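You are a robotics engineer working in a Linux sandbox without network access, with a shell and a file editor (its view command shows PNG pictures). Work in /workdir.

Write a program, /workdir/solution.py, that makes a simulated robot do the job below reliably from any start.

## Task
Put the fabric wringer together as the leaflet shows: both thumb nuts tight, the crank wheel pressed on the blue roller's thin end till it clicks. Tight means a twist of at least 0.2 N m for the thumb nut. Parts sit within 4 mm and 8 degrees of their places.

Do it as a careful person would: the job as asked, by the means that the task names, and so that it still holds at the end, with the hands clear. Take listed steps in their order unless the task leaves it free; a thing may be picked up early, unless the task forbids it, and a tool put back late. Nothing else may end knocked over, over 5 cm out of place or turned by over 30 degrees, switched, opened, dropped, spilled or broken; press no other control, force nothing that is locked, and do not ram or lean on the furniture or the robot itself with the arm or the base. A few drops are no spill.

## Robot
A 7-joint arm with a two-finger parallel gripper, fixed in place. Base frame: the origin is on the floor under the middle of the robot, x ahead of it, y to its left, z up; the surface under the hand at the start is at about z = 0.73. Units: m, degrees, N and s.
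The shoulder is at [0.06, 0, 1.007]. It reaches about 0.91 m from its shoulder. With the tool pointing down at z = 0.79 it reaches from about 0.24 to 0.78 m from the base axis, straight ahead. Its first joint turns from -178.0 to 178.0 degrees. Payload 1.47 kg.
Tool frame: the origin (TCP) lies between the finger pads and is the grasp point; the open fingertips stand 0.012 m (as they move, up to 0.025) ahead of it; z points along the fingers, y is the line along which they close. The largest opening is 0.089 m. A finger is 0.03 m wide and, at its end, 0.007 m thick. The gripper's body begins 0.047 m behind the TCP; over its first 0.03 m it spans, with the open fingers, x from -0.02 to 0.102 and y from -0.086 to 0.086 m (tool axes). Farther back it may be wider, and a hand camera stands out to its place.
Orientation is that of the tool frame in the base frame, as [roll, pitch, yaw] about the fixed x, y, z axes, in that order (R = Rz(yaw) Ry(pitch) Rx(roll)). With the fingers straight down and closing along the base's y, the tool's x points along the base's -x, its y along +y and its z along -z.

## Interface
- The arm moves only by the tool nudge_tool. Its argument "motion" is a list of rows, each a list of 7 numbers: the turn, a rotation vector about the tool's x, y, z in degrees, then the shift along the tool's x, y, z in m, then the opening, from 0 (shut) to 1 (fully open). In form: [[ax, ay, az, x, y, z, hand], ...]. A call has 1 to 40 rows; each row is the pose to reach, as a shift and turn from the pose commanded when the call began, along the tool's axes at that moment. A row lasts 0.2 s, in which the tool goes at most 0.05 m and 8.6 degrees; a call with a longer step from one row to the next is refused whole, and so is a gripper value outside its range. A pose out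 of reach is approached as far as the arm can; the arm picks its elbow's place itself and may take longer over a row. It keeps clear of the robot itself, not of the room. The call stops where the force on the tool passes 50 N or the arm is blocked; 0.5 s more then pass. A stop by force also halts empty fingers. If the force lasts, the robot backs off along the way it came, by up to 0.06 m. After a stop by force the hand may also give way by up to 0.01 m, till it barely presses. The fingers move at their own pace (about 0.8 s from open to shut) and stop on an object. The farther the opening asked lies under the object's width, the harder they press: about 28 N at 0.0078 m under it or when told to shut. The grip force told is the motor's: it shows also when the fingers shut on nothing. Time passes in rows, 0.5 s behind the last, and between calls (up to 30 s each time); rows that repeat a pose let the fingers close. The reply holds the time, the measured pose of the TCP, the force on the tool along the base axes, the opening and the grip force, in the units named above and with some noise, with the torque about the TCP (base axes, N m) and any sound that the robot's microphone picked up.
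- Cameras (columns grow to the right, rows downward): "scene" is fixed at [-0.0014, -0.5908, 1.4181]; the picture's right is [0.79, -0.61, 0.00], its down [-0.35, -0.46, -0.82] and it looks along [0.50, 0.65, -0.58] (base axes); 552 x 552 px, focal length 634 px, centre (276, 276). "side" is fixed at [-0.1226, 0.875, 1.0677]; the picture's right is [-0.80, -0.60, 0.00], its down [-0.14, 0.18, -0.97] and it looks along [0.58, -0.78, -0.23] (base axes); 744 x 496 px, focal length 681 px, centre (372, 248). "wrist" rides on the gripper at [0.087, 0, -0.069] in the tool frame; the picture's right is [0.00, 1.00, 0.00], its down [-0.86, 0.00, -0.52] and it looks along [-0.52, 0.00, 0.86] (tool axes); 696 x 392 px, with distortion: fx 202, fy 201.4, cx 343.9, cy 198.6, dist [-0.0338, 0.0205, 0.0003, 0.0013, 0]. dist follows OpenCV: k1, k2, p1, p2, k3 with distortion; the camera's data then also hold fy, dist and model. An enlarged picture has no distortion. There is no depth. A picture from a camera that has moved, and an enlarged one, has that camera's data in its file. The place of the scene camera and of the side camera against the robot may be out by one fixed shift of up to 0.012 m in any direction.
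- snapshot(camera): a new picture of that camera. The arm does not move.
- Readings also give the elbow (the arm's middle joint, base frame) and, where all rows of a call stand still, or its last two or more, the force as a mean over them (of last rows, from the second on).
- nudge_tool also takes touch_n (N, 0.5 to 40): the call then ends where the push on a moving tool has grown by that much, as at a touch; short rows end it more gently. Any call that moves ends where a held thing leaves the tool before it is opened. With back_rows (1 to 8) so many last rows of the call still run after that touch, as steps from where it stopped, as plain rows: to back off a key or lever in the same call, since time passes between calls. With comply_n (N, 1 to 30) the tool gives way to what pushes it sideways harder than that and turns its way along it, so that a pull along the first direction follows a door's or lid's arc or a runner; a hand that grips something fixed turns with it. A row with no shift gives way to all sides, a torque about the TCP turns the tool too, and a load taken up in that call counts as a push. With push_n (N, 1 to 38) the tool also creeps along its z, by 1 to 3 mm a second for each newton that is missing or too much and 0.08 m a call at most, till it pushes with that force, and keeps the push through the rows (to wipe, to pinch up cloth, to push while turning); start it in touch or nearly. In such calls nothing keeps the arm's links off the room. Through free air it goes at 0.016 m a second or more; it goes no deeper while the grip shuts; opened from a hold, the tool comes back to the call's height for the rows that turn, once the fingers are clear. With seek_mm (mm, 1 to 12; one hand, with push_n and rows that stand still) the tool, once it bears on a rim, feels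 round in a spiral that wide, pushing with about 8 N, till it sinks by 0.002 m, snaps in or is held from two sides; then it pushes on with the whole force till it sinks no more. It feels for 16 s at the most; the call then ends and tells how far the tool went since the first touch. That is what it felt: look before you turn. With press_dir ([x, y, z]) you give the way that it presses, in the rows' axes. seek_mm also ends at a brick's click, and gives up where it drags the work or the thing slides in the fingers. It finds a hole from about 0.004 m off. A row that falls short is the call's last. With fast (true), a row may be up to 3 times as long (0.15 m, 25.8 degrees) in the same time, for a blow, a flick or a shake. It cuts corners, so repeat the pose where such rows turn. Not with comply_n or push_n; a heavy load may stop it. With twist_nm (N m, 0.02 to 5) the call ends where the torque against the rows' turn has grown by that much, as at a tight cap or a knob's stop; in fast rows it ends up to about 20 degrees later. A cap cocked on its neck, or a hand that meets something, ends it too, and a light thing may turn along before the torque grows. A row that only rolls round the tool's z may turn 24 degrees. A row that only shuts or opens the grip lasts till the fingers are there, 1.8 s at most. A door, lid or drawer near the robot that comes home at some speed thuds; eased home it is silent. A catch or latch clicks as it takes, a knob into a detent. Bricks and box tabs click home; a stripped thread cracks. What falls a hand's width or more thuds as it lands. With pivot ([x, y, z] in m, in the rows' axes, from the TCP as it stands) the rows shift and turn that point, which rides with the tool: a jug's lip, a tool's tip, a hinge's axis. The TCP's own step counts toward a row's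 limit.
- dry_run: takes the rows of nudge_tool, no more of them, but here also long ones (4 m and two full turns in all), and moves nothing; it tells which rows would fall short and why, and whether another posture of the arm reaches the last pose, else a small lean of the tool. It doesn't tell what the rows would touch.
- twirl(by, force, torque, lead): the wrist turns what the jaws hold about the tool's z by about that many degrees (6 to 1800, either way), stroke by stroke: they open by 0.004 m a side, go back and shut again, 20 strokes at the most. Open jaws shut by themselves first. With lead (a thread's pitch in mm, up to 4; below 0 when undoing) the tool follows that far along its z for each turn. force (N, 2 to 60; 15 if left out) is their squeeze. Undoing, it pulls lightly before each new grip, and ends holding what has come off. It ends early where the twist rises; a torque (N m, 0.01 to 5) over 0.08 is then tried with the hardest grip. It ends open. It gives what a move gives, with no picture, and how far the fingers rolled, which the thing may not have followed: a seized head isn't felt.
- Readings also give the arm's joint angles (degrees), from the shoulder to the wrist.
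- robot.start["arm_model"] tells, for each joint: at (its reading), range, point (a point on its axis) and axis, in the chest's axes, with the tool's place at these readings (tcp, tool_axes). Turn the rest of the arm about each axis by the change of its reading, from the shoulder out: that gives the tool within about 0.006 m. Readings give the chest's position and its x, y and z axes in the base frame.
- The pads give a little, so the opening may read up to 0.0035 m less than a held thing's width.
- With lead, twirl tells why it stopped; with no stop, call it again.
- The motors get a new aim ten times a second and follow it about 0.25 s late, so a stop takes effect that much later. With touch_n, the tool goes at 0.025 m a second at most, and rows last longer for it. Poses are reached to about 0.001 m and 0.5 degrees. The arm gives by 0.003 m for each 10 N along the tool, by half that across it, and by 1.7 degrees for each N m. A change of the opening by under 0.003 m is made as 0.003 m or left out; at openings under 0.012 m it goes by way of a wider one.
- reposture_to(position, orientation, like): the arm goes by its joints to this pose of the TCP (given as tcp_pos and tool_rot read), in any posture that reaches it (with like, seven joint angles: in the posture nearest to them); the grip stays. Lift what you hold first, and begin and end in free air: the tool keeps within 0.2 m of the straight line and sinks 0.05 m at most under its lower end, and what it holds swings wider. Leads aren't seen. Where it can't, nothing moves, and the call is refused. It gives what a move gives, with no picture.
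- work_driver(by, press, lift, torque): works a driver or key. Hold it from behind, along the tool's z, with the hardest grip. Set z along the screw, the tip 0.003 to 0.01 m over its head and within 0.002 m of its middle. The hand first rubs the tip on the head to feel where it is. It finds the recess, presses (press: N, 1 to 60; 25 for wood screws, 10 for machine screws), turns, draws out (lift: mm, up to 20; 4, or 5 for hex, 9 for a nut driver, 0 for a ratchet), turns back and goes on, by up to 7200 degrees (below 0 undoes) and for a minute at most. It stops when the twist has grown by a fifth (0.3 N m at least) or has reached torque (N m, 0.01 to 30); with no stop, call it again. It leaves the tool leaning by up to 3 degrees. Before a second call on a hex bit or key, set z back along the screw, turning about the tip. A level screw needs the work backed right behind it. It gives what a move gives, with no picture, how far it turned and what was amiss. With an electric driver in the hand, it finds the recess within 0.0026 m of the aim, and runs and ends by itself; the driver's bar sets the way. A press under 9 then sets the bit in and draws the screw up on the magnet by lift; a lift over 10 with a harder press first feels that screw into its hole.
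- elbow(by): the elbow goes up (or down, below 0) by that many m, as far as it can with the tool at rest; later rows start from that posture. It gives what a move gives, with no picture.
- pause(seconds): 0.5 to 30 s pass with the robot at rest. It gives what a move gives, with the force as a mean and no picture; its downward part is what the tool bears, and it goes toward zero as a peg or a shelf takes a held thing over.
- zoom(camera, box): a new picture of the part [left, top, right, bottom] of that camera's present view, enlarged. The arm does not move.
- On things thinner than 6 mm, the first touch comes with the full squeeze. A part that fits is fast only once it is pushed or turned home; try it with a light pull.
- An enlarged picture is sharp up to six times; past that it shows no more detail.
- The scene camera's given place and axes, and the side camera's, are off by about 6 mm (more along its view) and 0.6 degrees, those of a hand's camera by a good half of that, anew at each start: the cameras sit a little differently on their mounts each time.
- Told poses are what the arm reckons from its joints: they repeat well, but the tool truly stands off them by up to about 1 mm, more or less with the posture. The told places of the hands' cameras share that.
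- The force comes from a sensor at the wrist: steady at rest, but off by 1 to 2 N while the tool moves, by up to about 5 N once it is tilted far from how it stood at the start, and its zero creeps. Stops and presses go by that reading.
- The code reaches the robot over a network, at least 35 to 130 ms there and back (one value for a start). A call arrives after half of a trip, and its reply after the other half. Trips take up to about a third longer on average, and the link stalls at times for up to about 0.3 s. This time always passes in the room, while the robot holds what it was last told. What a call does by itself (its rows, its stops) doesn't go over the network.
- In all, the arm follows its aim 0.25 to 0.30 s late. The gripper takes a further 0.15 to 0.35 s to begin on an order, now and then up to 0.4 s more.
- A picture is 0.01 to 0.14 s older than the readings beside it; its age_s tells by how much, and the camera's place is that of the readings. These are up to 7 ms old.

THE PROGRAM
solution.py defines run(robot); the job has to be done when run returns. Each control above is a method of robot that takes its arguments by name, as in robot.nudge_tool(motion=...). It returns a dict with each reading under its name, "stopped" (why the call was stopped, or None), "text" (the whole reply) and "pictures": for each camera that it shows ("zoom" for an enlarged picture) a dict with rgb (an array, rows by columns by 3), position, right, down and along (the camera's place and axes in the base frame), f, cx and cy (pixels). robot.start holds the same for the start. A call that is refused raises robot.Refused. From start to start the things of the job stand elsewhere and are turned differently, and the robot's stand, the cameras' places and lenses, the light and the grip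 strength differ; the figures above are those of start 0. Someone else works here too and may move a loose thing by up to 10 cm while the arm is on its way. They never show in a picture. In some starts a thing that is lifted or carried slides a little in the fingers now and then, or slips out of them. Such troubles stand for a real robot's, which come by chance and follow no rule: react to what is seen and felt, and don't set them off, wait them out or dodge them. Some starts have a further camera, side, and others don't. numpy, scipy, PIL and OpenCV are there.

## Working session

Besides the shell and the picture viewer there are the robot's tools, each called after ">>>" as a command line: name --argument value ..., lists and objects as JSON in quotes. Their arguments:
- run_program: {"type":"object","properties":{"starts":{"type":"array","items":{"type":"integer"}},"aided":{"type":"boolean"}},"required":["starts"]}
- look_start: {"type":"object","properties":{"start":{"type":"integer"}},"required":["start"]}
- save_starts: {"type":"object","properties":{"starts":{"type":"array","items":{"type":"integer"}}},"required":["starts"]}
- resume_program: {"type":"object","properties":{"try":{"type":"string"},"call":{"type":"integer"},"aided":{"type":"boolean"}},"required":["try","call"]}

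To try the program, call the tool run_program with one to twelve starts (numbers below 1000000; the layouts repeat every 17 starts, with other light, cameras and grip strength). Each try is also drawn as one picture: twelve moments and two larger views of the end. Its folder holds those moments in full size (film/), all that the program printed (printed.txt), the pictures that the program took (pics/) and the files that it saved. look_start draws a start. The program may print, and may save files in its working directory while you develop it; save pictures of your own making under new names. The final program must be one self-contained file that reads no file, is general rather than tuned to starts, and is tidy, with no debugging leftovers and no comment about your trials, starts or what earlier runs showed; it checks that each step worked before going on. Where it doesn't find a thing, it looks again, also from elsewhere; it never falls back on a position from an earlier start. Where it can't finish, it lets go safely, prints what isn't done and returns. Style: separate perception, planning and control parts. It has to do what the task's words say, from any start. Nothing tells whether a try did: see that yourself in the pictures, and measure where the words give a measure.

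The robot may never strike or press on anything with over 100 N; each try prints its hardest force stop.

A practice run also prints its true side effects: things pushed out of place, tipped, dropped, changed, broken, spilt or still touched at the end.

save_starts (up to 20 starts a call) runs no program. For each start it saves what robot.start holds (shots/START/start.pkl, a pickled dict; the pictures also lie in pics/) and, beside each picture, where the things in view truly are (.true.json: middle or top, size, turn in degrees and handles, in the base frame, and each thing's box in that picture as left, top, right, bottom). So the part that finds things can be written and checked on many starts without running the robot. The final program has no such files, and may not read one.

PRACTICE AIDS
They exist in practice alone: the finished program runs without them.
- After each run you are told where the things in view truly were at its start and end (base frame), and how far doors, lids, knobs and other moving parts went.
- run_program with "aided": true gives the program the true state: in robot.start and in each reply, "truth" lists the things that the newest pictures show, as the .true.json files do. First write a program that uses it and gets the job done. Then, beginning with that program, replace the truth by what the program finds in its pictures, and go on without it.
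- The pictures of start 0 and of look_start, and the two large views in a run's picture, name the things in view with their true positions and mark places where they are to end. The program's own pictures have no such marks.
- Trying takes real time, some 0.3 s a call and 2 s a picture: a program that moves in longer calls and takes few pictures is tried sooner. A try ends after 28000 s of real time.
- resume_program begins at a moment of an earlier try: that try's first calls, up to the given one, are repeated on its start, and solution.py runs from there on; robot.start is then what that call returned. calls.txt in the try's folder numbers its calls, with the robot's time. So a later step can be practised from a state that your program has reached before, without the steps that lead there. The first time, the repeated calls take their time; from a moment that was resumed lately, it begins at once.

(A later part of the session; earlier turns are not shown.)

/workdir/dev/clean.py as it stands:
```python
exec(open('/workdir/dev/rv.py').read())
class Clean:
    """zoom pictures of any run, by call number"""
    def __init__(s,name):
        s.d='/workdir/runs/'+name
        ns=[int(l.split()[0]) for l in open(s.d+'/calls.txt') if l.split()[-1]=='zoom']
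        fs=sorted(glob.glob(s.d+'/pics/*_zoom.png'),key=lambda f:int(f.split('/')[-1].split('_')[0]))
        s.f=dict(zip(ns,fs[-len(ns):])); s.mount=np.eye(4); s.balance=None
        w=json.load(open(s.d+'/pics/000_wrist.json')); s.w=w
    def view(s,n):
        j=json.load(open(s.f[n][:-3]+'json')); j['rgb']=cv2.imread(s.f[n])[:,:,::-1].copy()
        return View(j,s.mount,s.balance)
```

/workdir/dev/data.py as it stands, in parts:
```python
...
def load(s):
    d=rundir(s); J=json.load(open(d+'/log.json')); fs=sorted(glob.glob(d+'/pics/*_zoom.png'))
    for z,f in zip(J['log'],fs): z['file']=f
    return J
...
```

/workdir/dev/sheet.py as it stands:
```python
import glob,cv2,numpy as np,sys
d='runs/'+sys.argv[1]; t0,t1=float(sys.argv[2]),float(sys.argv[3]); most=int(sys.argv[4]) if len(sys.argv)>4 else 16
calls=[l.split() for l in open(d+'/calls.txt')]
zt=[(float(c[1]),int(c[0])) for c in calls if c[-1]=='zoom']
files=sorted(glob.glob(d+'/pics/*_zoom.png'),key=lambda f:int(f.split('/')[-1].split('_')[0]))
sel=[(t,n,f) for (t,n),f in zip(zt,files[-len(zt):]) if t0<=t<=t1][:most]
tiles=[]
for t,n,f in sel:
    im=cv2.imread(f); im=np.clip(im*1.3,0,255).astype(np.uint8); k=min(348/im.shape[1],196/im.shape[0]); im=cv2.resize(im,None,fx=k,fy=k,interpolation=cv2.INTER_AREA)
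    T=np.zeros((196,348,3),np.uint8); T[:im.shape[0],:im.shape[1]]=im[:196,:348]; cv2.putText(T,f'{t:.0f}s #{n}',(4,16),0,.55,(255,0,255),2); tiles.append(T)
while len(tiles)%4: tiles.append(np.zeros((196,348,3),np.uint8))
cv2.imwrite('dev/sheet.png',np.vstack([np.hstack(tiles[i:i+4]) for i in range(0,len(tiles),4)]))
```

```bash
cd /workdir; cat src/60_scout.py; sed -n 1,130p src/34_measure.py
```

```text
# ======================================================================================
# The job
# ======================================================================================

TABLE_HEIGHT = 0.73


class Scout:
    """Takes the hand camera to where things can be seen, and keeps the bench up to date."""

    # Where to look for parts: how far behind the frame, and how far to its left.
    STATIONS = [(-0.06, -0.27), (-0.08, 0), (-0.06, 0.27), (0.05, 0.15), (0.05, -0.15),
                (-0.22, -0.15), (-0.22, 0.15), (-0.05, 0.5), (-0.05, -0.5)]

    def __init__(self, hand, camera):
        self.hand, self.arm, self.camera = hand, hand.arm, camera
        self.planner, self.bench = hand.planner, hand.planner.bench
        self.shoulder = self.planner.kinematics.shoulder
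        self.doubted = []

    def look(self, points):
        return self.camera.look(self.arm.tool, points)

    def look_around(self, centre, radius):
        return self.look(centre + radius * np.array([X, Y, -X, -Y]) @ self.arm.tool[:3, :3].T)

    def look_at_load(self, points=()):
        """A view of the load and the points, the tool's pose, and what may hide the load."""
        tool = self.arm.tool
        view = self.look([*apply(tool, self.hand.load.surroundings(0.012)), *points])
        return view, tool, [self.hand.body(), *self.bench.wringer()]

    def on_bench(self, azimuth, radius):
        """The point of the mat's plane at that azimuth and distance from the shoulder."""
        return self.shoulder * (1, 1, 0) + radius * turn(Z, azimuth) @ X + self.bench.height * Z

    def stand(self, point, yaw, distance, aside=15, lean=0):
        tool = viewpoint(self.camera, point, yaw, distance, aside, lean)
        self.hand.travel(self.hand.free_pose(tool))

    def screens(self, without=None):
        """All that may hide a part from the hand camera."""
        return [*self.hand.bodies(), *self.bench.wringer(), (ARROW_PATCHES, self.bench.frame),
                *(item.body for item in self.bench.loose if item is not without)]

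    # The frame

    def frame_near(self, centre, span):
        """The frame's pose, if it shows around a point from where the hand stands."""
        centre = centre * (1, 1, 0) + self.bench.height * Z
        view = self.look_around(centre + 0.05 * Z, span / 2)
        found = sifted(find(view, [FRAME], centre, span + 0.1, self.hand.bodies()))
        return found[0].pose if found else None

    def find_frame(self):
        """Looks over the table from high up till it has seen the frame."""
        first = heading(self.arm.tool[:3, 3] - self.shoulder)
        for azimuth in np.clip(first + np.array([0, 45, -45, 90, -90]), -130, 130):
            centre = self.on_bench(azimuth, 0.45)
            self.hand.swing(viewpoint(self.camera, centre, azimuth, 0.46, 20, 15))
            view = self.look_around(centre, 1.0)
            green, table = view.colours["green"], view.colours["table"]
            for spot in colour_spots(view, FRAME, green, table, centre, 1.4)[:2]:
                self.stand(spot, heading(spot - self.shoulder), 0.37, 20, 15)
                frame = self.frame_near(spot, 0.4)
                if frame is not None:
                    return frame
        raise Setback("the frame is nowhere to be seen")

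    def calibrate(self, frame):
        """Looks at the frame from three sides, to learn the camera's mount and the frame's pose."""
        looks = []
        for yaw in crosswise(frame) + np.array([75, 0, -75]):
            self.stand(frame[:3, 3], yaw, 0.34, 12)
            view = self.look(Item(FRAME, frame).surroundings(0.02))
            looks.append((view, self.hand.body()))
        frame = self.camera.calibrate(looks, frame)
        if frame is None:
            raise Setback("the frame doesn't show as expected")
        frame = max(frame, frame @ HALF_TURN, key=lambda at: sum(
            coloured_share(view, "red", (ARROW_PATCHES, at), [hand]) for view, hand in looks))
        self.bench.place_frame(frame, frame[2, 3])

    def feel_floor(self):
        """Sets the fingertips down in the frame's middle; returns how high over its base."""
        frame, height = self.bench.frame, BASE_PLATE[5] * MM + fingertip(0.02)
        touch = pose(apply(frame, height * Z), downward(crosswise(frame)))
        self.arm.opening = 0.02
        self.hand.travel(shifted(touch, 0.18 * Z))
        if not (self.arm.feel(shifted(touch, 0.02 * Z), 5)
                or self.arm.feel(shifted(touch, -0.02 * Z), 3, 0.003)):
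            raise Setback("the frame isn't where it was seen")
        return self.arm.tool[2, 3] - touch[2, 3]

    def touch_base(self):
        """Feels for the frame's base plate, which tells the height that the pictures leave open."""
        error = self.feel_floor()
        self.hand.move(shifted(self.arm.aim, 0.18 * Z))
        self.camera.lower(-error)
        self.bench.place_frame(self.bench.frame, self.bench.height + error)

    def fit_frame(self, view, guess, spread, reach, added=()):
        """The frame fitted to a view; added are (kind, seat) pairs taken to be fitted too."""
        fitted = [*self.bench.fitted, *added]
        capped = any(kind is BAR for kind, _ in fitted)
        seen = Item(CAPPED_FRAME if capped else FRAME, self.bench.on_mat(guess))
        for reach in (reach, 2 * MM):
            parts = [(kind.room, seen.pose @ at) for kind, at in fitted if kind is not BAR]
            seen = refine(seen, [view], spread, reach, [[*self.hand.bodies(), *parts]])
        seen.merit += 0.08 * capped
        return seen

    def track_frame(self, view, added=()):
        """Measures the frame's pose anew.  Returns False if it fails to show where it ought to."""
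        frame, spread = self.bench.frame, (4, 4, 1, 0, 0, 0.05)
        seen = self.fit_frame(view, frame, spread, 4 * MM, added)
        if seen.share < 0.08:
            return True
        for offset in (Y, -Y, X, -X) if seen.merit < 0.7 else ():
            other = self.fit_frame(view, frame @ pose(2 * MM * offset), spread, 2 * MM, added)
            if other.merit > seen.merit + 0.05:
                seen = other
        if seen.merit > 0.44:
            self.bench.frame = seen.pose
        return seen.merit > 0.44

    def refind_frame(self):
        """Looks for a frame that may have been moved, from one side after another."""
        frame = self.bench.frame
        near = frames_under_bar if self.bench.capped else frames_near
        for yaw in crosswise(frame) + np.array([0, 35, -35]):
            self.stand(frame[:3, 3], yaw, 0.40, 15, 10)
            view = self.look_around(frame[:3, 3], 0.24)
            seen = max((self.fit_frame(view, guess, (7, 7, 1, 0, 0, 3), 7 * MM)
                        for guess in [frame, *near(view, frame)]), key=lambda i: i.merit)
            if seen.merit > 0.5:
                self.bench.frame = seen.pose
                return
        raise Setback("the frame is nowhere to be seen")

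    # The loose parts

    def record(self, found):
        """Adds what has been found to the known parts, with little trust where there was doubt."""
        found = sifted(found)
        for item in found:
            doubts = sum(np.hypot(*(item.middle - other.middle)[:2]) < 0.02
                         for other in self.doubted if other.kind is item.kind)
            if doubts:
                item.merit = 0.4 + (item.merit - 0.4) * 0.2 / doubts
        self.bench.take_in(found)

    def note(self, view, kinds, centre, span):
        """Records the parts that a view shows on the table, the large ones first."""
        for group in ([k for k in kinds if k in LONG_KINDS], [k for k in kinds if k is WHEEL],
                      [k for k in kinds if k in SMALL_KINDS and k is not WHEEL]):
            known = [*self.hand.bodies(), *self.bench.wringer(),
                     *(i.body for i in self.bench.loose
                       if i.merit > 0.55 and i.kind.solid.radius > 0.035 and i.kind not in group)]
            self.record(find(view, group, centre, span, known))

    def survey(self, kinds, least=0, first=None):
        """Looks down from one station after another till enough parts of these kinds are known."""
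        frame, outward = self.bench.frame[:3, 3], self.bench.outward
        stations = list(frame + np.array(self.STATIONS) @ (outward, np.cross(Z, outward)))
        sought = [kind for kind in LONG_KINDS if kind in kinds]
        sought += [kind for kind in SMALL_KINDS if self.bench.wanted(kind)]
        for item in self.bench.loose:
            item.stale = item.kind in sought
        for count, centre in enumerate(stations if first is None else [first, *stations]):
            if count >= least and not any(self.bench.lacks(kind) for kind in kinds):
                return
            yaw = heading(outward + unit((centre - self.shoulder) * (1, 1, 0)) / 2)
            tool = self.planner.within_reach(viewpoint(self.camera, centre, yaw, 0.42, 15, 15),
                                             self.hand.cloud())
            if tool is not None:
                self.hand.travel(tool)
                self.note(self.look_around(centre, 0.22), sought, centre, 0.8)

    def search_wringer(self, kind):
        """Looks from both sides for a part that has fallen into the wringer or onto it."""
        frame, span = self.bench.frame, 0.3 if kind in SMALL_KINDS else 0.45
        for side in ENDS:
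            point = apply(frame, side * 0.04 * Y)
            self.stand(point, crosswise(frame), 0.32, 5)
            view = self.look(Item(FRAME, frame).surroundings(span / 2 - 0.13))
            centres = [frame[:3, 3] * (1, 1, 0) + level * Z for level in self.bench.levels()]
            self.record([item for centre in centres
                         for item in find(view, [kind], centre, span, self.screens(), props=PROPS)
                         if self.bench.bears(item)])

    def search(self, kind):
        """Looks for a part where the hand is, then all over the table, then in the wringer."""
        self.survey([kind], first=self.bench.on_mat(self.arm.tool)[:3, 3])
        if self.bench.lacks(kind):
            self.search_wringer(kind)

    def doubt(self, item):
        """Forgets a part; whatever is seen in its place again will be trusted less."""
        self.bench.loose.remove(item)
        self.doubted.append(item)

    def share_seen(self, item, tool):
        """How much of an item the wringer leaves to be seen from a pose of the tool."""
        return Sighting.of(self.camera.at(tool), *item.body, screens=self.bench.wringer()).share

    def ranked(self, options):
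        """The tool poses of (cost, pose) pairs that the arm reaches, the best first."""
        costs, tools = zip(*options)
        costs = self.planner.efforts(tools, 0.02) / 4 + costs
        return [tools[index] for index in np.argsort(costs) if np.isfinite(costs[index])]

    def beside(self, item, outlook):
        """Tool poses near an outlook that give a second view of an item, the best first."""
        cloud, options = self.hand.cloud(), []
        for offset, cost in ((0.075 * Y, 0), (-0.075 * Y, 0), (-0.08 * X, 0.3)):
            tool = shifted(outlook, outlook[:3, :3] @ offset * (1, 1, 0))
            tool = self.planner.cleared(tool, cloud)
            cost += 2 * gap_between(tool, self.arm.tool)[0] + 4 * (tool - outlook)[2, 3]
            options.append((cost - 3 * self.share_seen(item, tool), tool))
        return self.ranked(options)

    def confirm(self, item, outlook):
        """Measures a loose part from an outlook and from beside it; forgets it if it's gone."""
        views, screens = [], []
        for tool in [*self.beside(item, outlook)[:1], outlook]:
            self.hand.travel(tool)
            views.append(self.look(item.surroundings(0.025)))
            screens.append(self.screens(item))
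        props = PROPS if self.bench.in_frame(item) else ()
        seen = locate(item, views, screens, self.bench.level_under(item), props)
        if seen is None or seen.kind is not item.kind:
            self.doubt(item)
            self.bench.take_in([seen] if seen else [])
            raise Setback("it isn't where it was seen")
        if item.kind.mark and seen.pose[:3, 2] @ item.pose[:3, 2] < 0:
            seen.pose = seen.pose @ END_FOR_END  # these views can't tell its ends apart
        item.pose, item.merit = seen.nearest_likeness(item.pose), max(seen.merit, 0.9)
        item.seen_closely = True
        if item.kind is BAR:
            self.bench.overturned = BAR if shows_underside(item, views, screens) else None
        for other in self.bench.loose:
            if other is not item:
                self.touch_up(other, views[-1])

    def touch_up(self, item, view):
        """Corrects the pose of a loose part that happens to show well in a view."""
        if view.shows(view.project(item.surroundings(0))).all():
            again = refine(item, [view], (2, 2, 0.5, 0, 0, 4), 3 * MM, [self.screens(item)])
            if again.merit > 0.6 and again.share > 0.7:
                item.pose = again.pose

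    def vantages(self, item):
        """Tool poses from which much of a part in or by the wringer shows, the best first."""
        cloud, here, options = self.hand.cloud(), heading(self.arm.tool[:3, 0]), []
        middle = self.bench.frame[:3, 3] * (1, 1, 0) + item.middle * Z
        if item.kind in LONG_KINDS:
            yaws = heading(item.anchor()[:3, 1]) + np.array([0, -25, 25, 180, 155, 205])
            stands = itertools.product(yaws, (0,), (26, 10, -3))
        else:
            stands = itertools.product(here + np.array([0, 90, -90, 180]), (0, 0.7), (15,))
        for yaw, inward, aside in stands:
            point = item.middle + inward * (middle - item.middle)
            tool = self.planner.cleared(viewpoint(self.camera, point, yaw, 0.22, aside), cloud)
            cost = abs(wrap(yaw - here)) / 300 + inward / 10 - aside / 200
            options.append((cost - 2 * self.share_seen(item, tool), tool))
        return self.ranked(options)

    def inspect(self, item):
        """Measures a loose part from where it shows well."""
        self.confirm(item, [*self.vantages(item), self.arm.aim][0])
        if item.kind.mark and self.lies_reversed(item):
            item.pose = item.pose @ END_FOR_END

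    def lies_reversed(self, item):
        """Whether close looks at both ends of a roller show its mark at the other one."""
        mark, lead = item.kind.mark, 0
        for tool in self.vantages(item)[:3]:
            self.hand.travel(tool)
            for sign, where in zip(ENDS, (item.pose, item.pose @ END_FOR_END)):
                view = self.look(apply(where, 4 * mark.corners - 3 * mark.middle))
                lead += sign * Sighting.of(view, mark, where, screens=self.screens(item)).presence()
            if abs(lead) > 0.35:
                break
        return lead < -0.2

    def sight_fitted(self, step):
        """How surely the part of a step shows in its seat, and where else it seems to be caught."""
        kind, seat, looks = step.kind, step.seats[0], []
        for tool in self.vantages(Item(kind, self.bench.frame @ seat))[:3]:
            self.hand.travel(tool)
            view = self.look(Item(kind, self.bench.frame @ seat).surroundings(0.04))
            self.track_frame(view, [(kind, seat)])
            frame, screens = self.bench.frame, [*self.hand.bodies(), *self.bench.wringer()]
            seated = recognise(Item(kind, frame @ seat), view, screens, step.play)
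            amiss = max((recognise(Item(kind, frame @ at), view, screens, (2, 2, 1.5, 3, 3, 3))
                         for at in step.mishaps()), key=lambda item: item.merit)
            looks.append((seated, amiss))
            lead = sum(seated.merit + 0.12 - amiss.merit for seated, amiss in looks)
            if seated.merit > 0.6 and lead > 0:
                break
        seated, amiss = (max(items, key=lambda item: item.merit) for items in zip(*looks))
        return seated.merit, amiss if lead < 0 and amiss.merit > 0.55 else None


def depths(item, view):
    """The poses, higher and lower, at which an item would look about the same in a view."""
    ray = view.eye[:3, 3] - item.middle
    return [shifted(item.pose, ray / ray[2] * rise * MM) for rise in (0, -9, -4, 6, 14)]


def variations(item):
    """Poses around an item's: gloss and shadows mislead, and a long part may be propped up."""
    if item.kind in SMALL_KINDS:
        flipped = item.anchor() @ HALF_TURN @ inverse(item.anchor()) @ item.pose
        return [shifted(start, distance * MM * turn(Z, yaw) @ X) for distance in (3.5, 7)
                for start in (item.pose, flipped) for yaw in range(0, 360, 60)]
    anchor, rolls = item.anchor(), (0,) if item.kind.round else (0, -18, 18)
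    return [anchor @ spin(Y, pitch) @ spin(X, roll) @ inverse(anchor) @ item.pose
            for roll in rolls for pitch in (-6, 6, -13, 13, 0)]


def locate(item, views, screens, height, props=()):
    """What truly lies about where an item was seen, from close views of it; or None."""
    small, best = item.kind in SMALL_KINDS, None
    kinds = [k for k in SMALL_KINDS if k.colour == item.kind.colour] if small else [item.kind]
    centre, span = item.middle * (1, 1, 0) + height * Z, 2 * item.kind.solid.radius + 0.06
    guesses = [(guess, view) for view, hiding in zip(views, screens)
               for guess in find(view, kinds, centre, span, hiding, [item], props)
               if guess.merit > 0.4 and np.linalg.norm(guess.middle - item.middle) < 0.03]
    guesses.sort(key=lambda pair: -pair[0].merit)

    def improve(kind, starts, spread, enough=0.82):
        nonlocal best
        for start in starts:
            if best is None or best.merit < enough:
                seen = refine(Item(kind, start), views, spread, (3 if small else 6) * MM, screens)
                shares = [coloured_share(view, kind.colour, seen.body, hiding)
                          for view, hiding in zip(views, screens)]
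                seen.merit *= np.minimum(1, 0.3 + np.array(shares)).mean()
                if best is None or seen.merit > best.merit + 0.03:
                    best = seen

    if not guesses:
        return None
    usual = (3, 3, 3, 4, 4, 8) if small else (5, 5, 4, 0, 0, 3)
    for guess, view in guesses[:6]:
        improve(guess.kind, depths(guess, view), usual)
    improve(best.kind, variations(best), (3, 3, 3, 8, 8, 8) if small else (6, 6, 8, 4, 4, 3))
    if best.kind is BLOCK:
        improve(BLOCK, [best.pose @ PEG_OVER], usual, enough=1)
        if best.pose[2, 2] < -0.95:  # it wouldn't balance on its peg
            best.pose = best.pose @ PEG_OVER
    elif best.kind is NUT:
        improve(NUT, [best.pose @ COLLAR_OVER], usual, enough=1)
        if abs(best.pose[2, 2]) > 0.7:
            best.pose = way_up(best.pose, views, screens)
    return settled(best, views, screens, height) if best.merit > 0.35 else None


def way_up(nut, views, screens):
    """The pose of a nut that lies about level: collar up if the collar's rims show, else down."""
    up, down = sorted((nut, nut @ COLLAR_OVER), key=lambda at: at[2, 2])
    up = refine(Item(NUT, up), views, (2, 2, 2, 4, 4, 0), 2 * MM, screens).pose
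    rims = [Sighting.of(view, COLLAR, up, screens=hiding) for view, hiding in zip(views, screens)]
    shown = [(rim.found(0.6 * MM)[0] ** 2).mean() for rim in rims if len(rim.points) > 12]
    return up if sum(shown) > 0.35 * len(shown) else down


def settled(item, views, screens, height):
    """A part fitted again as lying flat on the mat or the table, if that is about how it lies."""
    down, small = item.pose[:3, :3].T @ -Z, item.kind in SMALL_KINDS
    flat = down * (1, 1, 0) if item.kind.round and abs(down[2]) < 0.7 else np.round(down)
    if angle_between(down, flat) > (9 if small else 2) or np.abs(flat).sum() > 1.5:
        return item
    rotation = item.pose[:3, :3] @ aligning(flat, down)
    level = pose(item.middle - rotation @ item.kind.solid.middle, rotation)
    sunk = height - apply(level, item.kind.skin)[:, 2].min()
    if small and sunk > MAT / 2:
        sunk -= MAT
    resting = abs(sunk) < (3.5 if small else 5) * MM
    ray = views[-1].eye[:3, 3] - item.middle
    guess = Item(item.kind, shifted(level, sunk * resting * ray / ray[2]))
    found = refine(guess, views, (2, 2, 0 if resting else 2, 0, 0, 5), 2 * MM, screens)
    return Item(item.kind, found.pose, item.merit)


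def coloured_share(view, colour, body, screens):
    """How much of what ought to show of a body has a colour."""
    inner = cv2.erode(view.silhouette(body), np.ones((3, 3)))
    pixels = np.argwhere(inner)
    pixels = pixels[::1 + len(pixels) // 3000]
    rays = np.c_[(pixels[:, ::-1] + 0.5 - view.centre) / view.focal, np.ones(len(pixels))]
    depths = []
    for solid, where in [body, *screens]:
        local = inverse(where) @ view.eye
        depths.append(solid.cast(local[:3, 3], rays @ local[:3, :3].T)[0])
    shown = pixels[np.isfinite(depths[0]) & (np.argmin(depths, axis=0) == 0)]
    return float(view.colours[colour][tuple(shown.T)].sum() / max(len(shown), 1))


def shows_underside(bar, views, screens):
    """Whether there is wood where the top bar's holes ought to be, and none across from there."""
    right, wrong = (np.mean([coloured_share(view, BAR.colour, (spots, bar.pose), hiding)
                             for view, hiding in zip(views, screens)]) for spots in BAR_DIAGONALS)
    return right > wrong + 0.2


def recognise(item, view, screens, spread):
    """An item that may be partly hidden, fitted to a view and judged by edges and colour."""
    seen = refine(item, [view], spread, 3 * MM, [screens])
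    seen.merit = math.sqrt(seen.merit * coloured_share(view, seen.kind.colour, seen.body, screens))
    return seen


def in_fingers(view, load, tool, screens, spread, start=(0, 0, 0)):
    """A held part fitted to a view, in the tool frame, from a start shifted in x, z and tilt."""
    pads = pose((fingertip(load.kind.across) - 5 * MM) * Z)
    x, z, tilt = start
    unknown = Unknown(pads @ pose((x * MM, 0, z * MM), turn(Y, tilt)), spread)
    sighting = Sighting.of(view, load.kind.solid, tool, unknown, inverse(pads) @ load.pose,
                           screens=screens)
    fit([sighting], 3 * MM)
    return Item(load.kind, unknown.pose @ inverse(pads) @ load.pose, sighting.support())


class Hold:
    """How a part lay in the fingers when they had just closed, for telling later if it has slid.

    At that moment its height is known.  Later, one picture shows well that it has slid, but
    hardly whether along the fingers or across them.
    """
```

```bash
cd /workdir; awk '$2>540 && $2<640' runs/074_start172/calls.txt | head -80 | awk '{printf "%s:%s:%s ",$1,$2,$4}'; python3 dev/sheet.py 074_start172 520 620 16
```

```text
323:540.3:nudge_tool 324:542.3:nudge_tool 325:543.8:nudge_tool 326:543.9:zoom 327:545.4:nudge_tool 328:545.6:dry_run 329:550.1:nudge_tool 330:550.2:dry_run 331:552.9:nudge_tool 332:553.0:zoom 333:555.1:nudge_tool 334:555.2:zoom 335:557.1:nudge_tool 336:558.0:nudge_tool 337:559.9:nudge_tool 338:562.5:nudge_tool 339:564.4:nudge_tool 340:565.6:nudge_tool 341:566.9:nudge_tool 342:567.1:dry_run 343:568.9:nudge_tool 344:569.0:zoom 345:569.8:dry_run 346:571.9:nudge_tool 347:572.0:zoom 348:572.1:dry_run 349:574.2:nudge_tool 350:574.3:zoom 351:576.0:dry_run 352:578.1:nudge_tool 353:578.2:zoom 354:578.3:dry_run 355:580.2:nudge_tool 356:580.3:zoom 357:581.1:dry_run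 358:582.8:nudge_tool 359:583.8:nudge_tool 360:586.1:nudge_tool 361:587.4:nudge_tool 362:587.4:zoom 363:589.0:nudge_tool 364:589.4:dry_run 365:593.6:nudge_tool 366:593.8:dry_run 367:596.4:nudge_tool 368:596.5:zoom 369:598.6:nudge_tool 370:598.7:zoom 371:600.2:nudge_tool 372:601.0:nudge_tool 373:602.8:nudge_tool 374:604.3:nudge_tool 375:605.7:nudge_tool 376:608.4:nudge_tool 377:609.5:nudge_tool 378:610.7:nudge_tool 379:612.0:nudge_tool 380:612.2:dry_run 381:614.2:nudge_tool 382:614.4:zoom 383:617.5:dry_run 384:623.2:nudge_tool 385:623.2:zoom 386:623.4:dry_run 387:625.2:nudge_tool 388:625.4:zoom 389:626.5:dry_run 390:628.3:nudge_tool 391:628.4:zoom 392:628.6:dry_run 393:630.5:nudge_tool 394:630.6:zoom 395:631.0:dry_run 396:632.6:nudge_tool 397:633.7:nudge_tool 398:635.6:nudge_tool 399:637.1:nudge_tool 400:637.2:zoom 401:638.7:nudge_tool 402:638.9:dry_run 
```

View /workdir/dev/sheet.png

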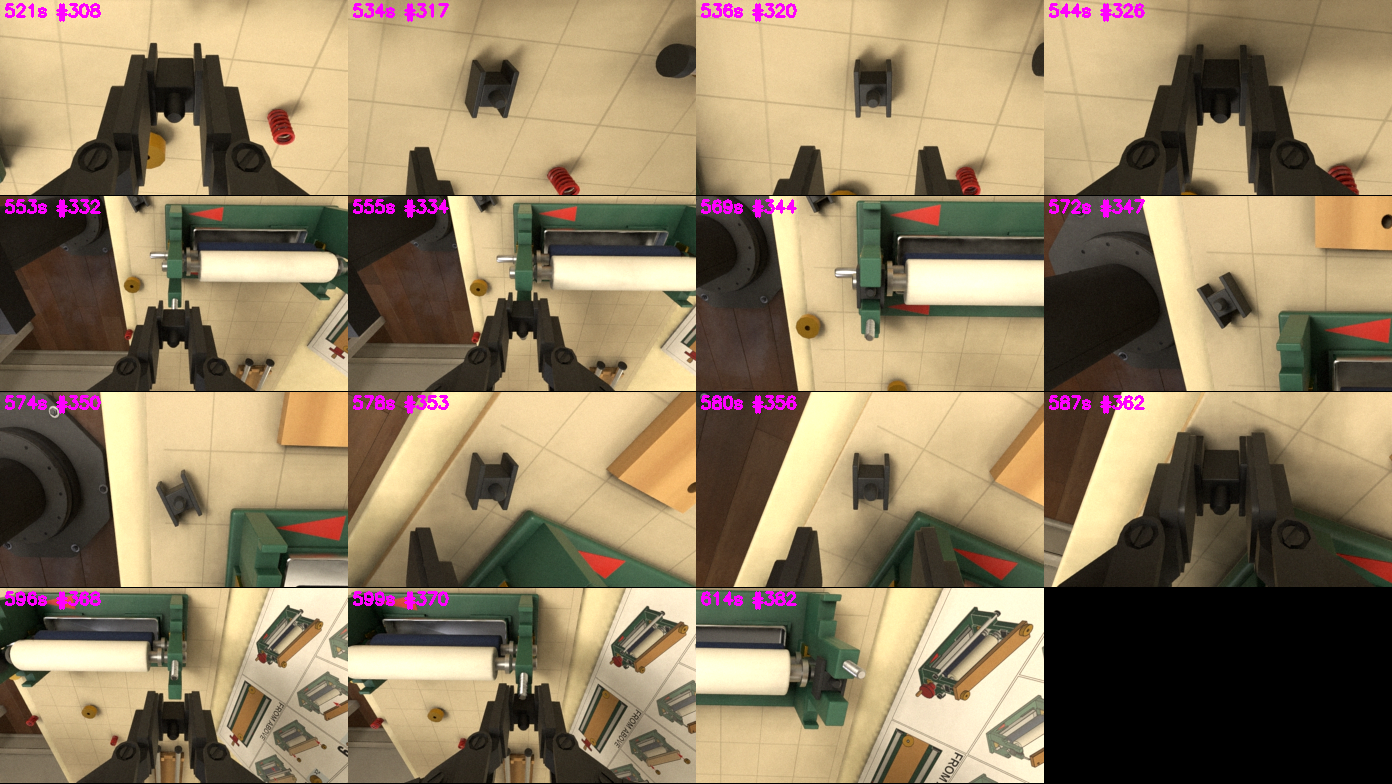

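View /workdir/runs/074_start172/film/00_0s.png

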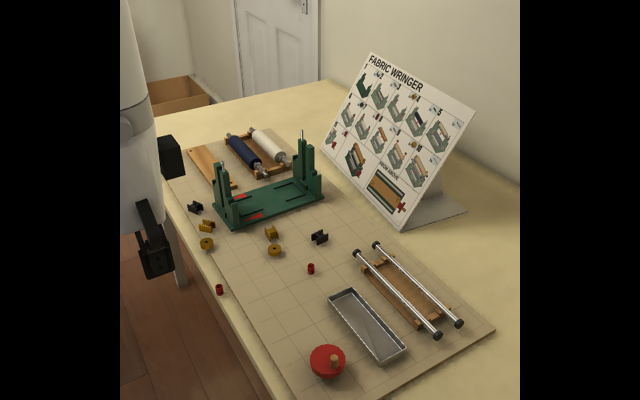

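```bash
cd /workdir; awk '$2>660 && $2<730' runs/074_start172/calls.txt | head -80 | awk '{printf "%s:%s:%s ",$1,$2,$4}'; python3 dev/sheet.py 074_start172 660 730 12
```

```text
418:662.9:nudge_tool 419:663.0:dry_run 420:665.9:nudge_tool 421:666.0:zoom 422:668.5:nudge_tool 423:668.6:zoom 424:670.2:nudge_tool 425:671.0:nudge_tool 426:672.9:nudge_tool 427:674.0:nudge_tool 428:675.2:nudge_tool 429:676.5:nudge_tool 430:677.6:nudge_tool 431:677.9:dry_run 432:682.4:nudge_tool 433:682.6:zoom 434:684.2:dry_run 435:686.3:nudge_tool 436:686.4:zoom 437:686.8:dry_run 438:690.4:nudge_tool 439:690.5:zoom 440:691.0:dry_run 441:694.4:nudge_tool 442:694.5:zoom 443:695.0:dry_run 444:698.4:nudge_tool 445:698.5:zoom 446:699.1:dry_run 447:701.8:nudge_tool 448:701.9:zoom 449:702.4:dry_run 450:706.0:nudge_tool 451:706.1:zoom 452:706.7:dry_run 453:710.5:nudge_tool 454:710.6:zoom 455:711.1:dry_run 456:714.8:nudge_tool 457:714.9:zoom 458:715.4:dry_run 459:719.6:nudge_tool 460:719.7:zoom 461:720.3:dry_run 462:729.0:nudge_tool 
```

View /workdir/dev/sheet.png

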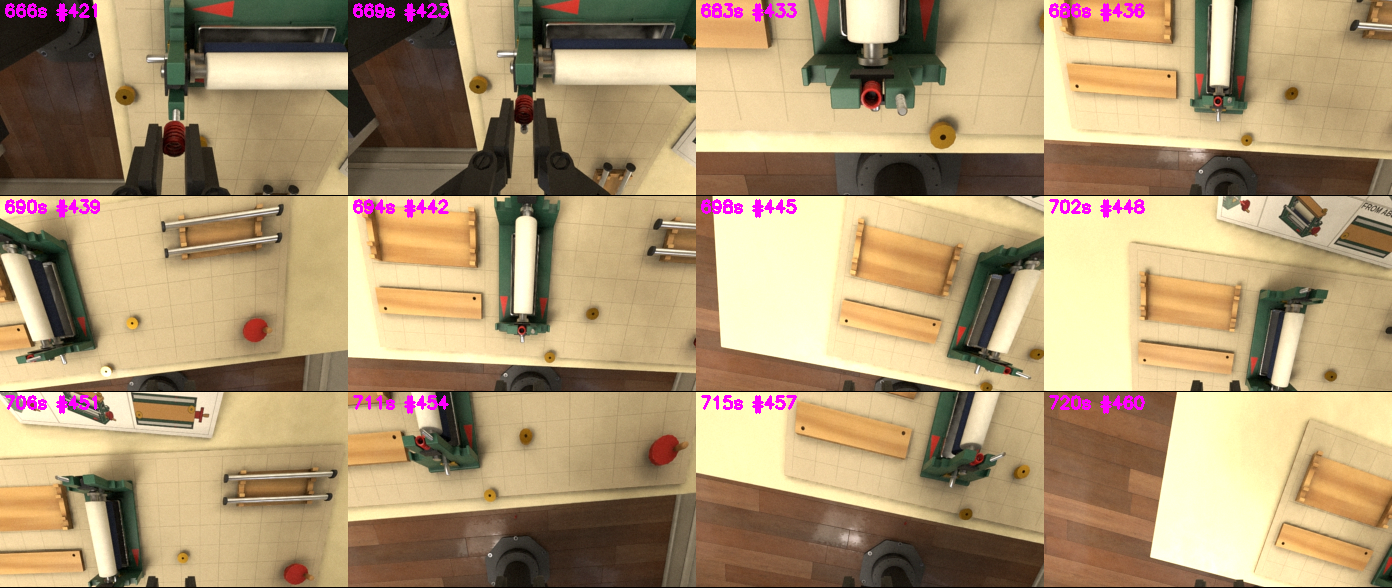

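```bash
cd /workdir; awk '$2>625 && $2<662' runs/074_start172/calls.txt | awk '{printf "%s:%s:%s ",$1,$2,$4}'; python3 dev/sheet.py 074_start172 620 662 12; python3 - <<'E'
exec(open('/workdir/dev/clean.py').read())
c=Clean('074_start172')
for n in c.f:
    if 385<=n<=421:
        j=json.load(open(c.f[n][:-3]+'json')); print(n,np.round(j['position'],3),np.round(j['along'],2))
E
```

```text
387:625.2:nudge_tool 388:625.4:zoom 389:626.5:dry_run 390:628.3:nudge_tool 391:628.4:zoom 392:628.6:dry_run 393:630.5:nudge_tool 394:630.6:zoom 395:631.0:dry_run 396:632.6:nudge_tool 397:633.7:nudge_tool 398:635.6:nudge_tool 399:637.1:nudge_tool 400:637.2:zoom 401:638.7:nudge_tool 402:638.9:dry_run 403:642.3:nudge_tool 404:643.9:dry_run 405:647.9:nudge_tool 406:648.0:zoom 407:648.2:dry_run 408:650.0:nudge_tool 409:650.1:zoom 410:650.6:dry_run 411:652.2:nudge_tool 412:653.3:nudge_tool 413:655.1:nudge_tool 414:656.6:nudge_tool 415:656.7:zoom 416:658.2:nudge_tool 417:658.4:dry_run 385 [ 0.51 -0.08  0.92] [-0.49  0.17 -0.86]
388 [ 0.49 -0.15  0.92] [-0.49  0.17 -0.86]
391 [ 0.51 -0.09  0.91] [-0.49  0.18 -0.86]
394 [ 0.49 -0.16  0.92] [-0.48  0.18 -0.86]
400 [ 0.49 -0.16  0.84] [-0.48  0.18 -0.86]
406 [ 0.68 -0.14  0.93] [-0.48  0.17 -0.86]
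409 [ 0.66 -0.21  0.92] [-0.48  0.17 -0.86]
415 [ 0.66 -0.21  0.85] [-0.48  0.18 -0.86]
421 [0.5  0.16 1.03] [-0.   -0.52 -0.86]
```

View /workdir/dev/sheet.png

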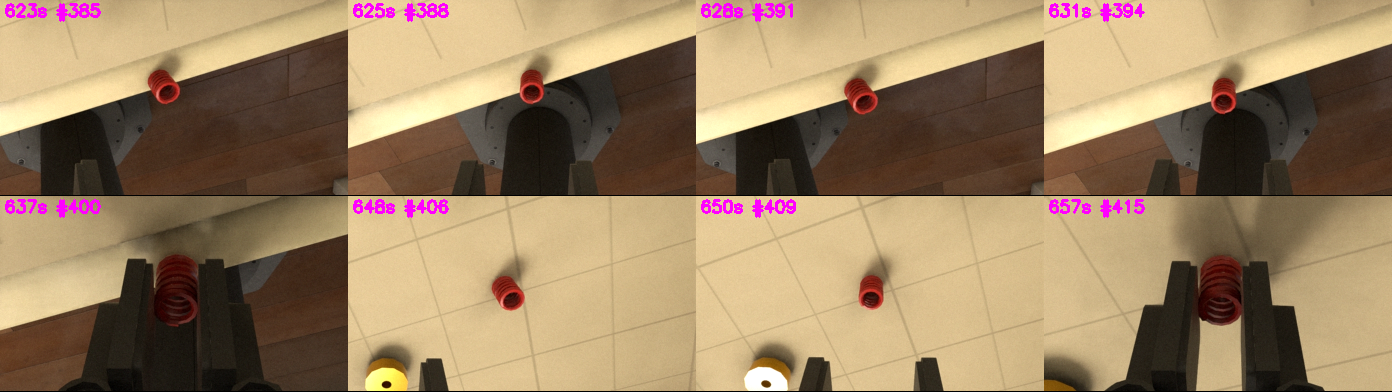

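```bash
cd /workdir; ls runs | sed 's/_.*//' | uniq -c | tail -25 | tr '\n' ' '; echo; for r in runs/06[0-9]_* runs/07[0-9]_*; do if ! grep -q "_D\b\|_D\." $r/solution.py; then echo "$(basename $r): $(cat $r/printed.txt | uniq -c | sed 's/^ *1 //; s/^ *//' | tr '\n' ';' | cut -c1-400)"; fi; done
```

```text
      1 051       1 052       1 054       1 055      10 056       1 058       4 059       4 060       4 061       1 062       1 063       1 064      10 065       7 066       1 067       1 068       1 069       1 070      10 071       8 072       3 073      10 074       1 075       4 076       1 077 
065_start150: pressure block: the fingers didn't close on the part;pressure block: it isn't where it was seen;The wringer is assembled.;
065_start151: crank wheel: it isn't where it was seen;The wringer is assembled.;
065_start152: bearing: the part left the fingers;pressure block: the fingers didn't close on the part;pressure block: it isn't where it was seen;spring: the part left the fingers;The wringer is assembled.;
065_start153: spring: the part left the fingers;The wringer is assembled.;
065_start154: bearing: the fingers didn't close on the part;bearing: it isn't where it was seen;bearing: the part left the fingers;bearing: it has slid in the fingers;pressure block: the part left the fingers;The wringer is assembled.;
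065_start155: The wringer is assembled.;
065_start156: The wringer is assembled.;
065_start157: The wringer is assembled.;
065_start158: drip pan: the fingers didn't close on the part;drip pan: it isn't where it was seen;The wringer is assembled.;
065_start159: The wringer is assembled.;
066_start160: top bar: the fingers met something on the way down;top bar: it isn't where it was seen;The wringer is assembled.;
066_start161: The wringer is assembled.;
066_start162: bearing: the part left the fingers;6 bearing: it isn't where it was seen;bearing: the fingers met something on the way down;Not fitted: bearing, blue roller, white roller, pressure block, pressure block, spring, spring, top bar, thumb nut, thumb nut, guide rod, guide rod, crank wheel;
066_start163: 2 bearing: it has slid in the fingers;pressure block: the fingers didn't close on the part;pressure block: it isn't where it was seen;The wringer is assembled.;
066_start164: The wringer is assembled.;
066_start165: crank wheel: the part left the fingers;7 crank wheel: it is nowhere to be seen;Not fitted: crank wheel;
066_start166: The wringer is assembled.;
068_start162: time_s: 191.6 | tcp_pos: [0.3485, 0.4313, 0.8598] | tool_rot: [179.8, 14.8, 45.8] | ft_force: [0.4, 1.0, 9.3] | mean force: [-0.31, -0.68, 10.05] | wrist_torque: [-0.08, -0.05, -0.04] | grip_width: 0.0141 | gripper_force: 28.1;
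071_start177: bearing: it has slid in the fingers;pressure block: it isn't where it was seen;The wringer is assembled.;
071_start178: 9 crank wheel: it doesn't click;Not fitted: crank wheel;
071_start179: The wringer is assembled.;
071_start180: pressure block: the part left the fingers;thumb nut: it has slid in the fingers;The wringer is assembled.;
071_start181: 2 bearing: it has slid in the fingers;2 bearing: the part left the fingers;2 top bar: the part left the fingers;The wringer is assembled.;
071_start182: The wringer is assembled.;
071_start183: bearing: it has slid in the fingers;The wringer is assembled.;
071_start184: The wringer is assembled.;
071_start185: bearing: the part left the fingers;The wringer is assembled.;
071_start186: The wringer is assembled.;
074_start167: The wringer is assembled.;
074_start168: pressure block: the fingers didn't close on the part;pressure block: it isn't where it was seen;The wringer is assembled.;
074_start169: The wringer is assembled.;
074_start170: The wringer is assembled.;
074_start171: thumb nut: the part left the fingers;8 thumb nut: it doesn't come tight;Not fitted: thumb nut, guide rod, guide rod, crank wheel;
074_start172: bearing: the fingers didn't close on the part;bearing: it isn't where it was seen;bearing: the part left the fingers;pressure block: it has slid in the fingers;spring: the part left the fingers;4 spring: it is nowhere to be seen;spring: it isn't in its place;4 spring: it is nowhere to be seen;Not fitted: spring, top bar, thumb nut, thumb nut, guide rod, guide rod, crank wheel;
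074_start173: pressure block: the fingers didn't close on the part;pressure block: it isn't where it was seen;The wringer is assembled.;
074_start174: The wringer is assembled.;
074_start175: The wringer is assembled.;
074_start176: pressure block: it has slid in the fingers;top bar: the part left the fingers;The wringer is assembled.;
075_start171: 
077_start187: The wringer is assembled.;
```

```bash
cd /workdir; sed -n 298,352p src/42_plan.py; cat src/40_kin.py | sed -n 1,85p; cat dev/build.sh; sed -n 140,163p src/20_parts.py
```

```text
        """A cost for trying again at a pose of the tool at which something went wrong."""
        gaps = [gap_between(tool, other) for other in self.spurned]
        return sum(2.5 for distance, angle in gaps if distance < 0.02 and angle < 8)

    def off_floor(self, tool, width, item=None):
        points = apply(tool, hand_skin(width))
        height = points[:, 2] - self.bench.floor(points, item)
        return height.min() > 1.2 * MM and height[hand_skin(width)[:, 2] < -0.04].min() > 5 * MM

    def crowding(self, tool, opening, without, least=2.3 * MM):
        """A cost for how near the hand comes to other things, at a pose and just above it."""
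        skin = hand_skin(opening)
        fingers, body = (apply(tool, skin[(skin[:, 2] > -0.04) == low]) for low in (True, False))
        gap = min(self.bench.gap(points + rise * Z, without, 0.012 + extra) - extra
                  for points, extra in ((fingers, 0), (body, 3 * MM))
                  for rise in (0, 0.02, 0.05, 0.1))
        return np.inf if gap < least else (1 - gap / 0.012) ** 2

    def hidden(self, item, tool):
        """Whether the wringer stands between the hand camera and an item."""
        eye = apply(tool, self.eye)
        rays = item.surroundings(0) - eye
        short = 1 - 0.01 / np.linalg.norm(rays, axis=1)
        return any((solid.cast(apply(inverse(where), eye), rays @ where[:3, :3])[0] < short).any()
                   for solid, where in self.bench.wringer())

    def best_pick(self, item, grips, likenesses, without):
        """Cost, tool pose and opening of the easiest way to take an item with one of the grips."""
        picks = [(item.pose @ like @ g.pose, g.width) for like in likenesses for g in grips]
        picks = [(tool, width) for tool, width in picks
                 if tool[2, 2] < -0.45 and self.off_floor(tool, width, item)]
        efforts = self.efforts([tool for tool, _ in picks]) + [self.aversion(p[0]) for p in picks]
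        if item.kind.patch is not None:
            efforts += [8 * (1 + tool[2, 2]) for tool, _ in picks]
        best = (np.inf, None, None)
        for index in np.argsort(efforts):
            tool, width = picks[index]
            for spare, narrowness in ((0.016, 0), (0.007, 0.4)):
                cost = efforts[index] + narrowness
                if cost < best[0]:
                    cost += self.crowding(tool, width + spare, without)
                    cost += 1.5 * (item.kind in SMALL_KINDS and self.hidden(item, hovering(tool)))
                    best = min(best, (cost, tool, width + spare), key=lambda option: option[0])
        return best

    def best_put(self, item, grip, goals, drops):
        """Cost, goal and height of release of the easiest way to bring a gripped item there."""
        opening = grip.width + RELEASE
        options = []
        for goal in goals:
            for drop in drops:
                tool = shifted(goal @ grip.pose, drop * Z)
                if tool[2, 2] < -0.25 and self.off_floor(tool, grip.width):
                    crowding = self.crowding(tool, opening, item)
                    if np.isfinite(crowding):


# ======================================================================================
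# Planning
# ======================================================================================

class Kinematics:
    """The arm's joints: where they put the tool, and which angles reach a pose."""

    USUAL = np.array([0.0, 0.0, 0.0, 125.0, 0.0, 55.0, 0.0])
    STRAIN = np.array([0.0, 0.3, 1.0, 0.0, 0.25, 0.0, 0.1])
    NEAREST = 0.2
    MARGIN = np.array([10.0, 10.0, 10.0, 3.0, 12.0, 10.0, 8.0])

    def __init__(self, start):
        model = start["arm_model"]
        chest = pose(start["chest position"], np.array(start["chest axes"]).T)
        self.at = np.array(model["at"])
        self.limits = np.array(model["range"]).T + np.outer([1, -1], self.MARGIN)
        self.points = apply(chest, model["point"])
        self.axes = np.array([unit(a) for a in model["axis"]]) @ chest[:3, :3].T
        self.tool = chest @ pose(model["tcp"], squared(np.array(model["tool_axes"]).T))
        self.shoulder = self.points[1]
        self.cross = np.array([np.cross(np.eye(3), a) for a in self.axes])

    def forward(self, joints):
        """Tool poses, joint points and joint axes for rows of joint angles."""
        angles = np.radians(np.atleast_2d(joints) - self.at)[..., None, None]
        steps = np.tile(np.eye(4), (len(angles), 7, 1, 1))
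        steps[..., :3, :3] += (np.sin(angles) * self.cross
                               + (1 - np.cos(angles)) * (self.cross @ self.cross))
        steps[..., :3, 3] = self.points - np.einsum("njab,jb->nja", steps[..., :3, :3], self.points)
        for j in range(1, 7):
            steps[:, j] = steps[:, j - 1] @ steps[:, j]
        points = np.einsum("njab,jb->nja", steps[..., :3, :3], self.points) + steps[..., :3, 3]
        axes = np.einsum("njab,jb->nja", steps[..., :3, :3], self.axes)
        return steps[:, 6] @ self.tool, points, axes

    def solve(self, targets, seeds, rounds=30, relax=0.0):
        """Joint angles for each target from its seed, and whether they reach it."""
        joints = np.array(seeds, float)
        for left in range(rounds, -1, -1):
            tools, points, axes = self.forward(joints)
            turns = Rotation.from_matrix(targets[:, :3, :3] @ tools[:, :3, :3].transpose(0, 2, 1))
            error = np.c_[(targets - tools)[:, :3, 3], 0.3 * turns.as_rotvec()]
            if left == 0:
                return joints, np.linalg.norm(error, axis=1) < 1.0 * MM
            columns = np.dstack([np.cross(axes, tools[:, None, :3, 3] - points), 0.3 * axes])
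            drift = np.radians(self.USUAL - joints) * self.STRAIN * (relax if left > 8 else 0)
            error -= np.einsum("nja,nj->na", columns, drift)
            gram = columns.transpose(0, 2, 1) @ columns + 2e-4 * np.eye(6)
            step = np.degrees(drift + (columns @ np.linalg.solve(gram, error[..., None]))[..., 0])
            step /= np.maximum(1, np.abs(step).max(axis=1, keepdims=True) / 25)
            joints = np.clip(joints + step, *self.limits)

    def strain(self, joints):
        """How awkward a posture is: far from the usual one, near a limit or near a dead point."""
        room = np.minimum(joints - self.limits[0], self.limits[1] - joints)
        cramped = (np.maximum(0, 1 - room[..., [4, 6]] / 25) ** 2).sum(axis=-1)
        cramped += np.maximum(0, 1 - room[..., 3] / 12) ** 2 / 2
        dead = np.maximum(0, 1 - joints[..., 5] / 22) ** 2
        return ((self.STRAIN * np.radians(joints - self.USUAL) ** 2).sum(axis=-1)
                + cramped + np.minimum(dead, 1.5))

    def postures(self, targets):
        """The least awkward posture for each target and its strain, infinite if out of reach."""
        targets = np.asarray(targets)
        variants = [(0, 0, 55), (0, 70, 55), (0, -70, 55), (0, 0, -25), (35, 0, 55), (-35, 0, 55)]
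        seeds = np.tile(self.USUAL, (len(targets), len(variants), 1))
        seeds[:, :, [2, 4, 5]] = variants
        for target, rows in zip(targets, seeds):
            azimuth = heading(target[:3, 3] - 0.2 * target[:3, 2] - self.shoulder)
            rows[:, 0] = azimuth - rows[:, 2]
        tools = self.forward(seeds.reshape(-1, 7))[0]
        many = np.repeat(targets, len(variants), axis=0)
        turns = tools[:, :3, :3].transpose(0, 2, 1) @ many[:, :3, :3]
        roll = np.arctan2(turns[:, 1, 0] - turns[:, 0, 1], turns[:, 0, 0] + turns[:, 1, 1])
        seeds = seeds.reshape(-1, 7)
        seeds[:, 6] = np.degrees(roll)
        joints, reached = self.solve(many, seeds, relax=0.3)
        wrists = self.forward(joints)[1][:, 4] - self.shoulder
        reached &= (np.hypot(wrists[:, 0], wrists[:, 1]) > self.NEAREST) | (wrists[:, 2] > -0.005)
        strains = np.where(reached, self.strain(joints), np.inf).reshape(len(targets), -1)
        best = strains.argmin(axis=1) + np.arange(len(targets)) * len(variants)
        return joints[best], strains.min(axis=1)
cd /workdir; if [ "$1" = clean ]; then cat src/*.py > solution.py; else cat src/*.py dev/debug.py $1 > solution.py; fi; python -m py_compile solution.py && rm -rf __pycache__
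ROD_ENDS = [(0, 0, r, e * a, e * b) for e in ENDS
            for r, a, b in ((6, 95, 115.5), (8.7, 115.5, 121))]
ROD = Kind("guide rod", Solid(cylinders=ROD_ENDS, plain_cylinders=[(0, 0, 6, -115.5, 115.5)]),
           "steel", 11.6, [LYING], [END_FOR_END], patch=(242, 12, 18), cradle=cradle_solid(86, 26))
BEARING = Kind("bearing", slider_solid(), "brass", 21, [UPRIGHT, LYING, spin(X, 90)], [HALF_TURN])
BLOCK = Kind("pressure block", slider_solid((0, 0, 3.85, 18, 26)), "black", 21,
             [UPRIGHT, LYING, spin(X, 90), spin(X, 145), spin(Y, 130)], [HALF_TURN])
PEG_OVER = shifted(END_FOR_END, 18 * MM * Z)  # a block in the same place, its peg the other way
SPRING = Kind("spring", Solid(cylinders=[(0, 0, 6.65, 1.2, 18.8)],
                              rings=[(0, 0, 4.6, z) for z in (1.2, 18.8)], ribbed=True),
              "red", 13.6, [UPRIGHT, LYING], [shifted(END_FOR_END, 20 * MM * Z)],
              room=Solid(plain_cylinders=[(0, 0, 6.8, 0, 20)]))
NUT_HEAD, NUT_COLLAR = (0, 0, 13.7, 4.8, 14.9), (0, 0, 7, 0, 4.8)
NUT = Kind("thumb nut", Solid(cylinders=[NUT_HEAD, NUT_COLLAR],
                              rings=[(0, 0, 3.2, z) for z in (0, 14.9)]), "brass", 28,
           [spin(Y, tilt) for tilt in (0, 35, 60, 90, 180)])
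COLLAR = Solid(cylinders=[NUT_COLLAR], plain_cylinders=[NUT_HEAD])
COLLAR_OVER = shifted(END_FOR_END, 19.7 * MM * Z)  # a nut's head in the same place, turned over
WHEEL = Kind("crank wheel", Solid(cylinders=[(0, 0, 27.3, 19.2, 30.8), (0, 0, 13.75, 0, 19.2)]),
             "red", 55.6, [spin(Y, tilt) for tilt in (0, 55)],
             room=Solid(plain_cylinders=[(0, 0, 27.8, 19.2, 56), (0, 0, 13.75, 0, 19.2)]))
LONG_KINDS = [PAN, BAR, BLUE_ROLLER, WHITE_ROLLER, ROD]
SMALL_KINDS = [WHEEL, BEARING, NUT, BLOCK, SPRING]
PROPS = [kind.room for kind in (FRAME, *LONG_KINDS)]  # what a fallen part may come to lie on
```

```bash
cd /workdir; ls dev | tr '\n' ' '; cat dev/ed.py; cat dev/dbg*.py 2>/dev/null | head -120; cat dev/resume.sh
```

```text
_resume.py a.py build.sh c1.py c2.py c3.py cal1.py clean.py col1.py ctx.sh d2 d3 data.py debug.py dims.py dropin.py dump.py e1.py e2.py e3.py e_80.py e_81.py e_82.py ed.py f1.py f2.py final.py g1.py g2.py g3.py h1.py h2.py h2.sh h2r.py k1.py kn.pkl kn.py lay.py lay2.py lay3.py lf.py lib.py m.png m0.png m2.png m3.png m4.png m_frame.py m_frame2.py m_frame3.py m_parts.py meas.py mont.py mounts.pkl p1.py poses.pkl q1.py q2.py q3.py q4.py q5.py q6.py q7.py reg.py resume.sh rv.py s153.png scenes.png sheet.png sheet.py show.py showframe.py showload.py slides.py slips.py solution_046.py solution_056.py solution_065.py solution_071.py solution_074.py solution_077.py src_056 src_065 src_071 src_074 src_077 st.py sum.sh t1.py t2.py t3.py t30.py t4.py t5.py t6.py t7.py t8.py t_end.py t_end2.py t_end3.py t_nut.py t_slid.py tlib.py trun.py u1.py u2.py u3.py u4.py u5.py u6.py u7.py v1.py v2.py v3.py wrists.png x1.py x_1.py x_10.py x_11.py x_12.py x_2.py x_3.py x_4.py x_5.py x_6.py x_7.py x_8.py x_9.py x_base.py x_frame.pkl x_frame2.pkl x_frame3.pkl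 x_nut.py x_push.py x_s114.py x_s117.py x_s120.py xc.py xlib.py import glob
def sub(prefix,old,new,count=1):
    f=glob.glob(f'/workdir/src/{prefix}*')[0]; s=open(f).read()
    assert s.count(old)>=1,(f,old[:70]); assert count==0 or s.count(old)==count,(f,'count',s.count(old),old[:70])
    open(f,'w').write(s.replace(old,new))
def redo(prefix,start,end,new):
    """replace from the line starting with start up to (not including) end"""
    f=glob.glob(f'/workdir/src/{prefix}*')[0]; s=open(f).read()
    assert s.count(start)==1,(f,s.count(start),start); i=s.index(start); j=len(s) if end is None else s.index(end,i+1)
    open(f,'w').write(s[:i]+new+s[j:])
cd /workdir; python - "$@" <<'X'
import sys,pickle,glob,base64
d=glob.glob(f'/workdir/runs/{sys.argv[1]}')[0]; S=pickle.load(open(d+'/states.pkl','rb')); n=int(sys.argv[2])
open('dev/_resume.py','w').write(f"\nimport base64\n_D.resume=_pickle.loads(base64.b64decode({base64.b64encode(S[n])!r})); _D.n={n}\n"+(open(sys.argv[3]).read() if len(sys.argv)>3 else ''))
X
bash dev/build.sh dev/_resume.py
```

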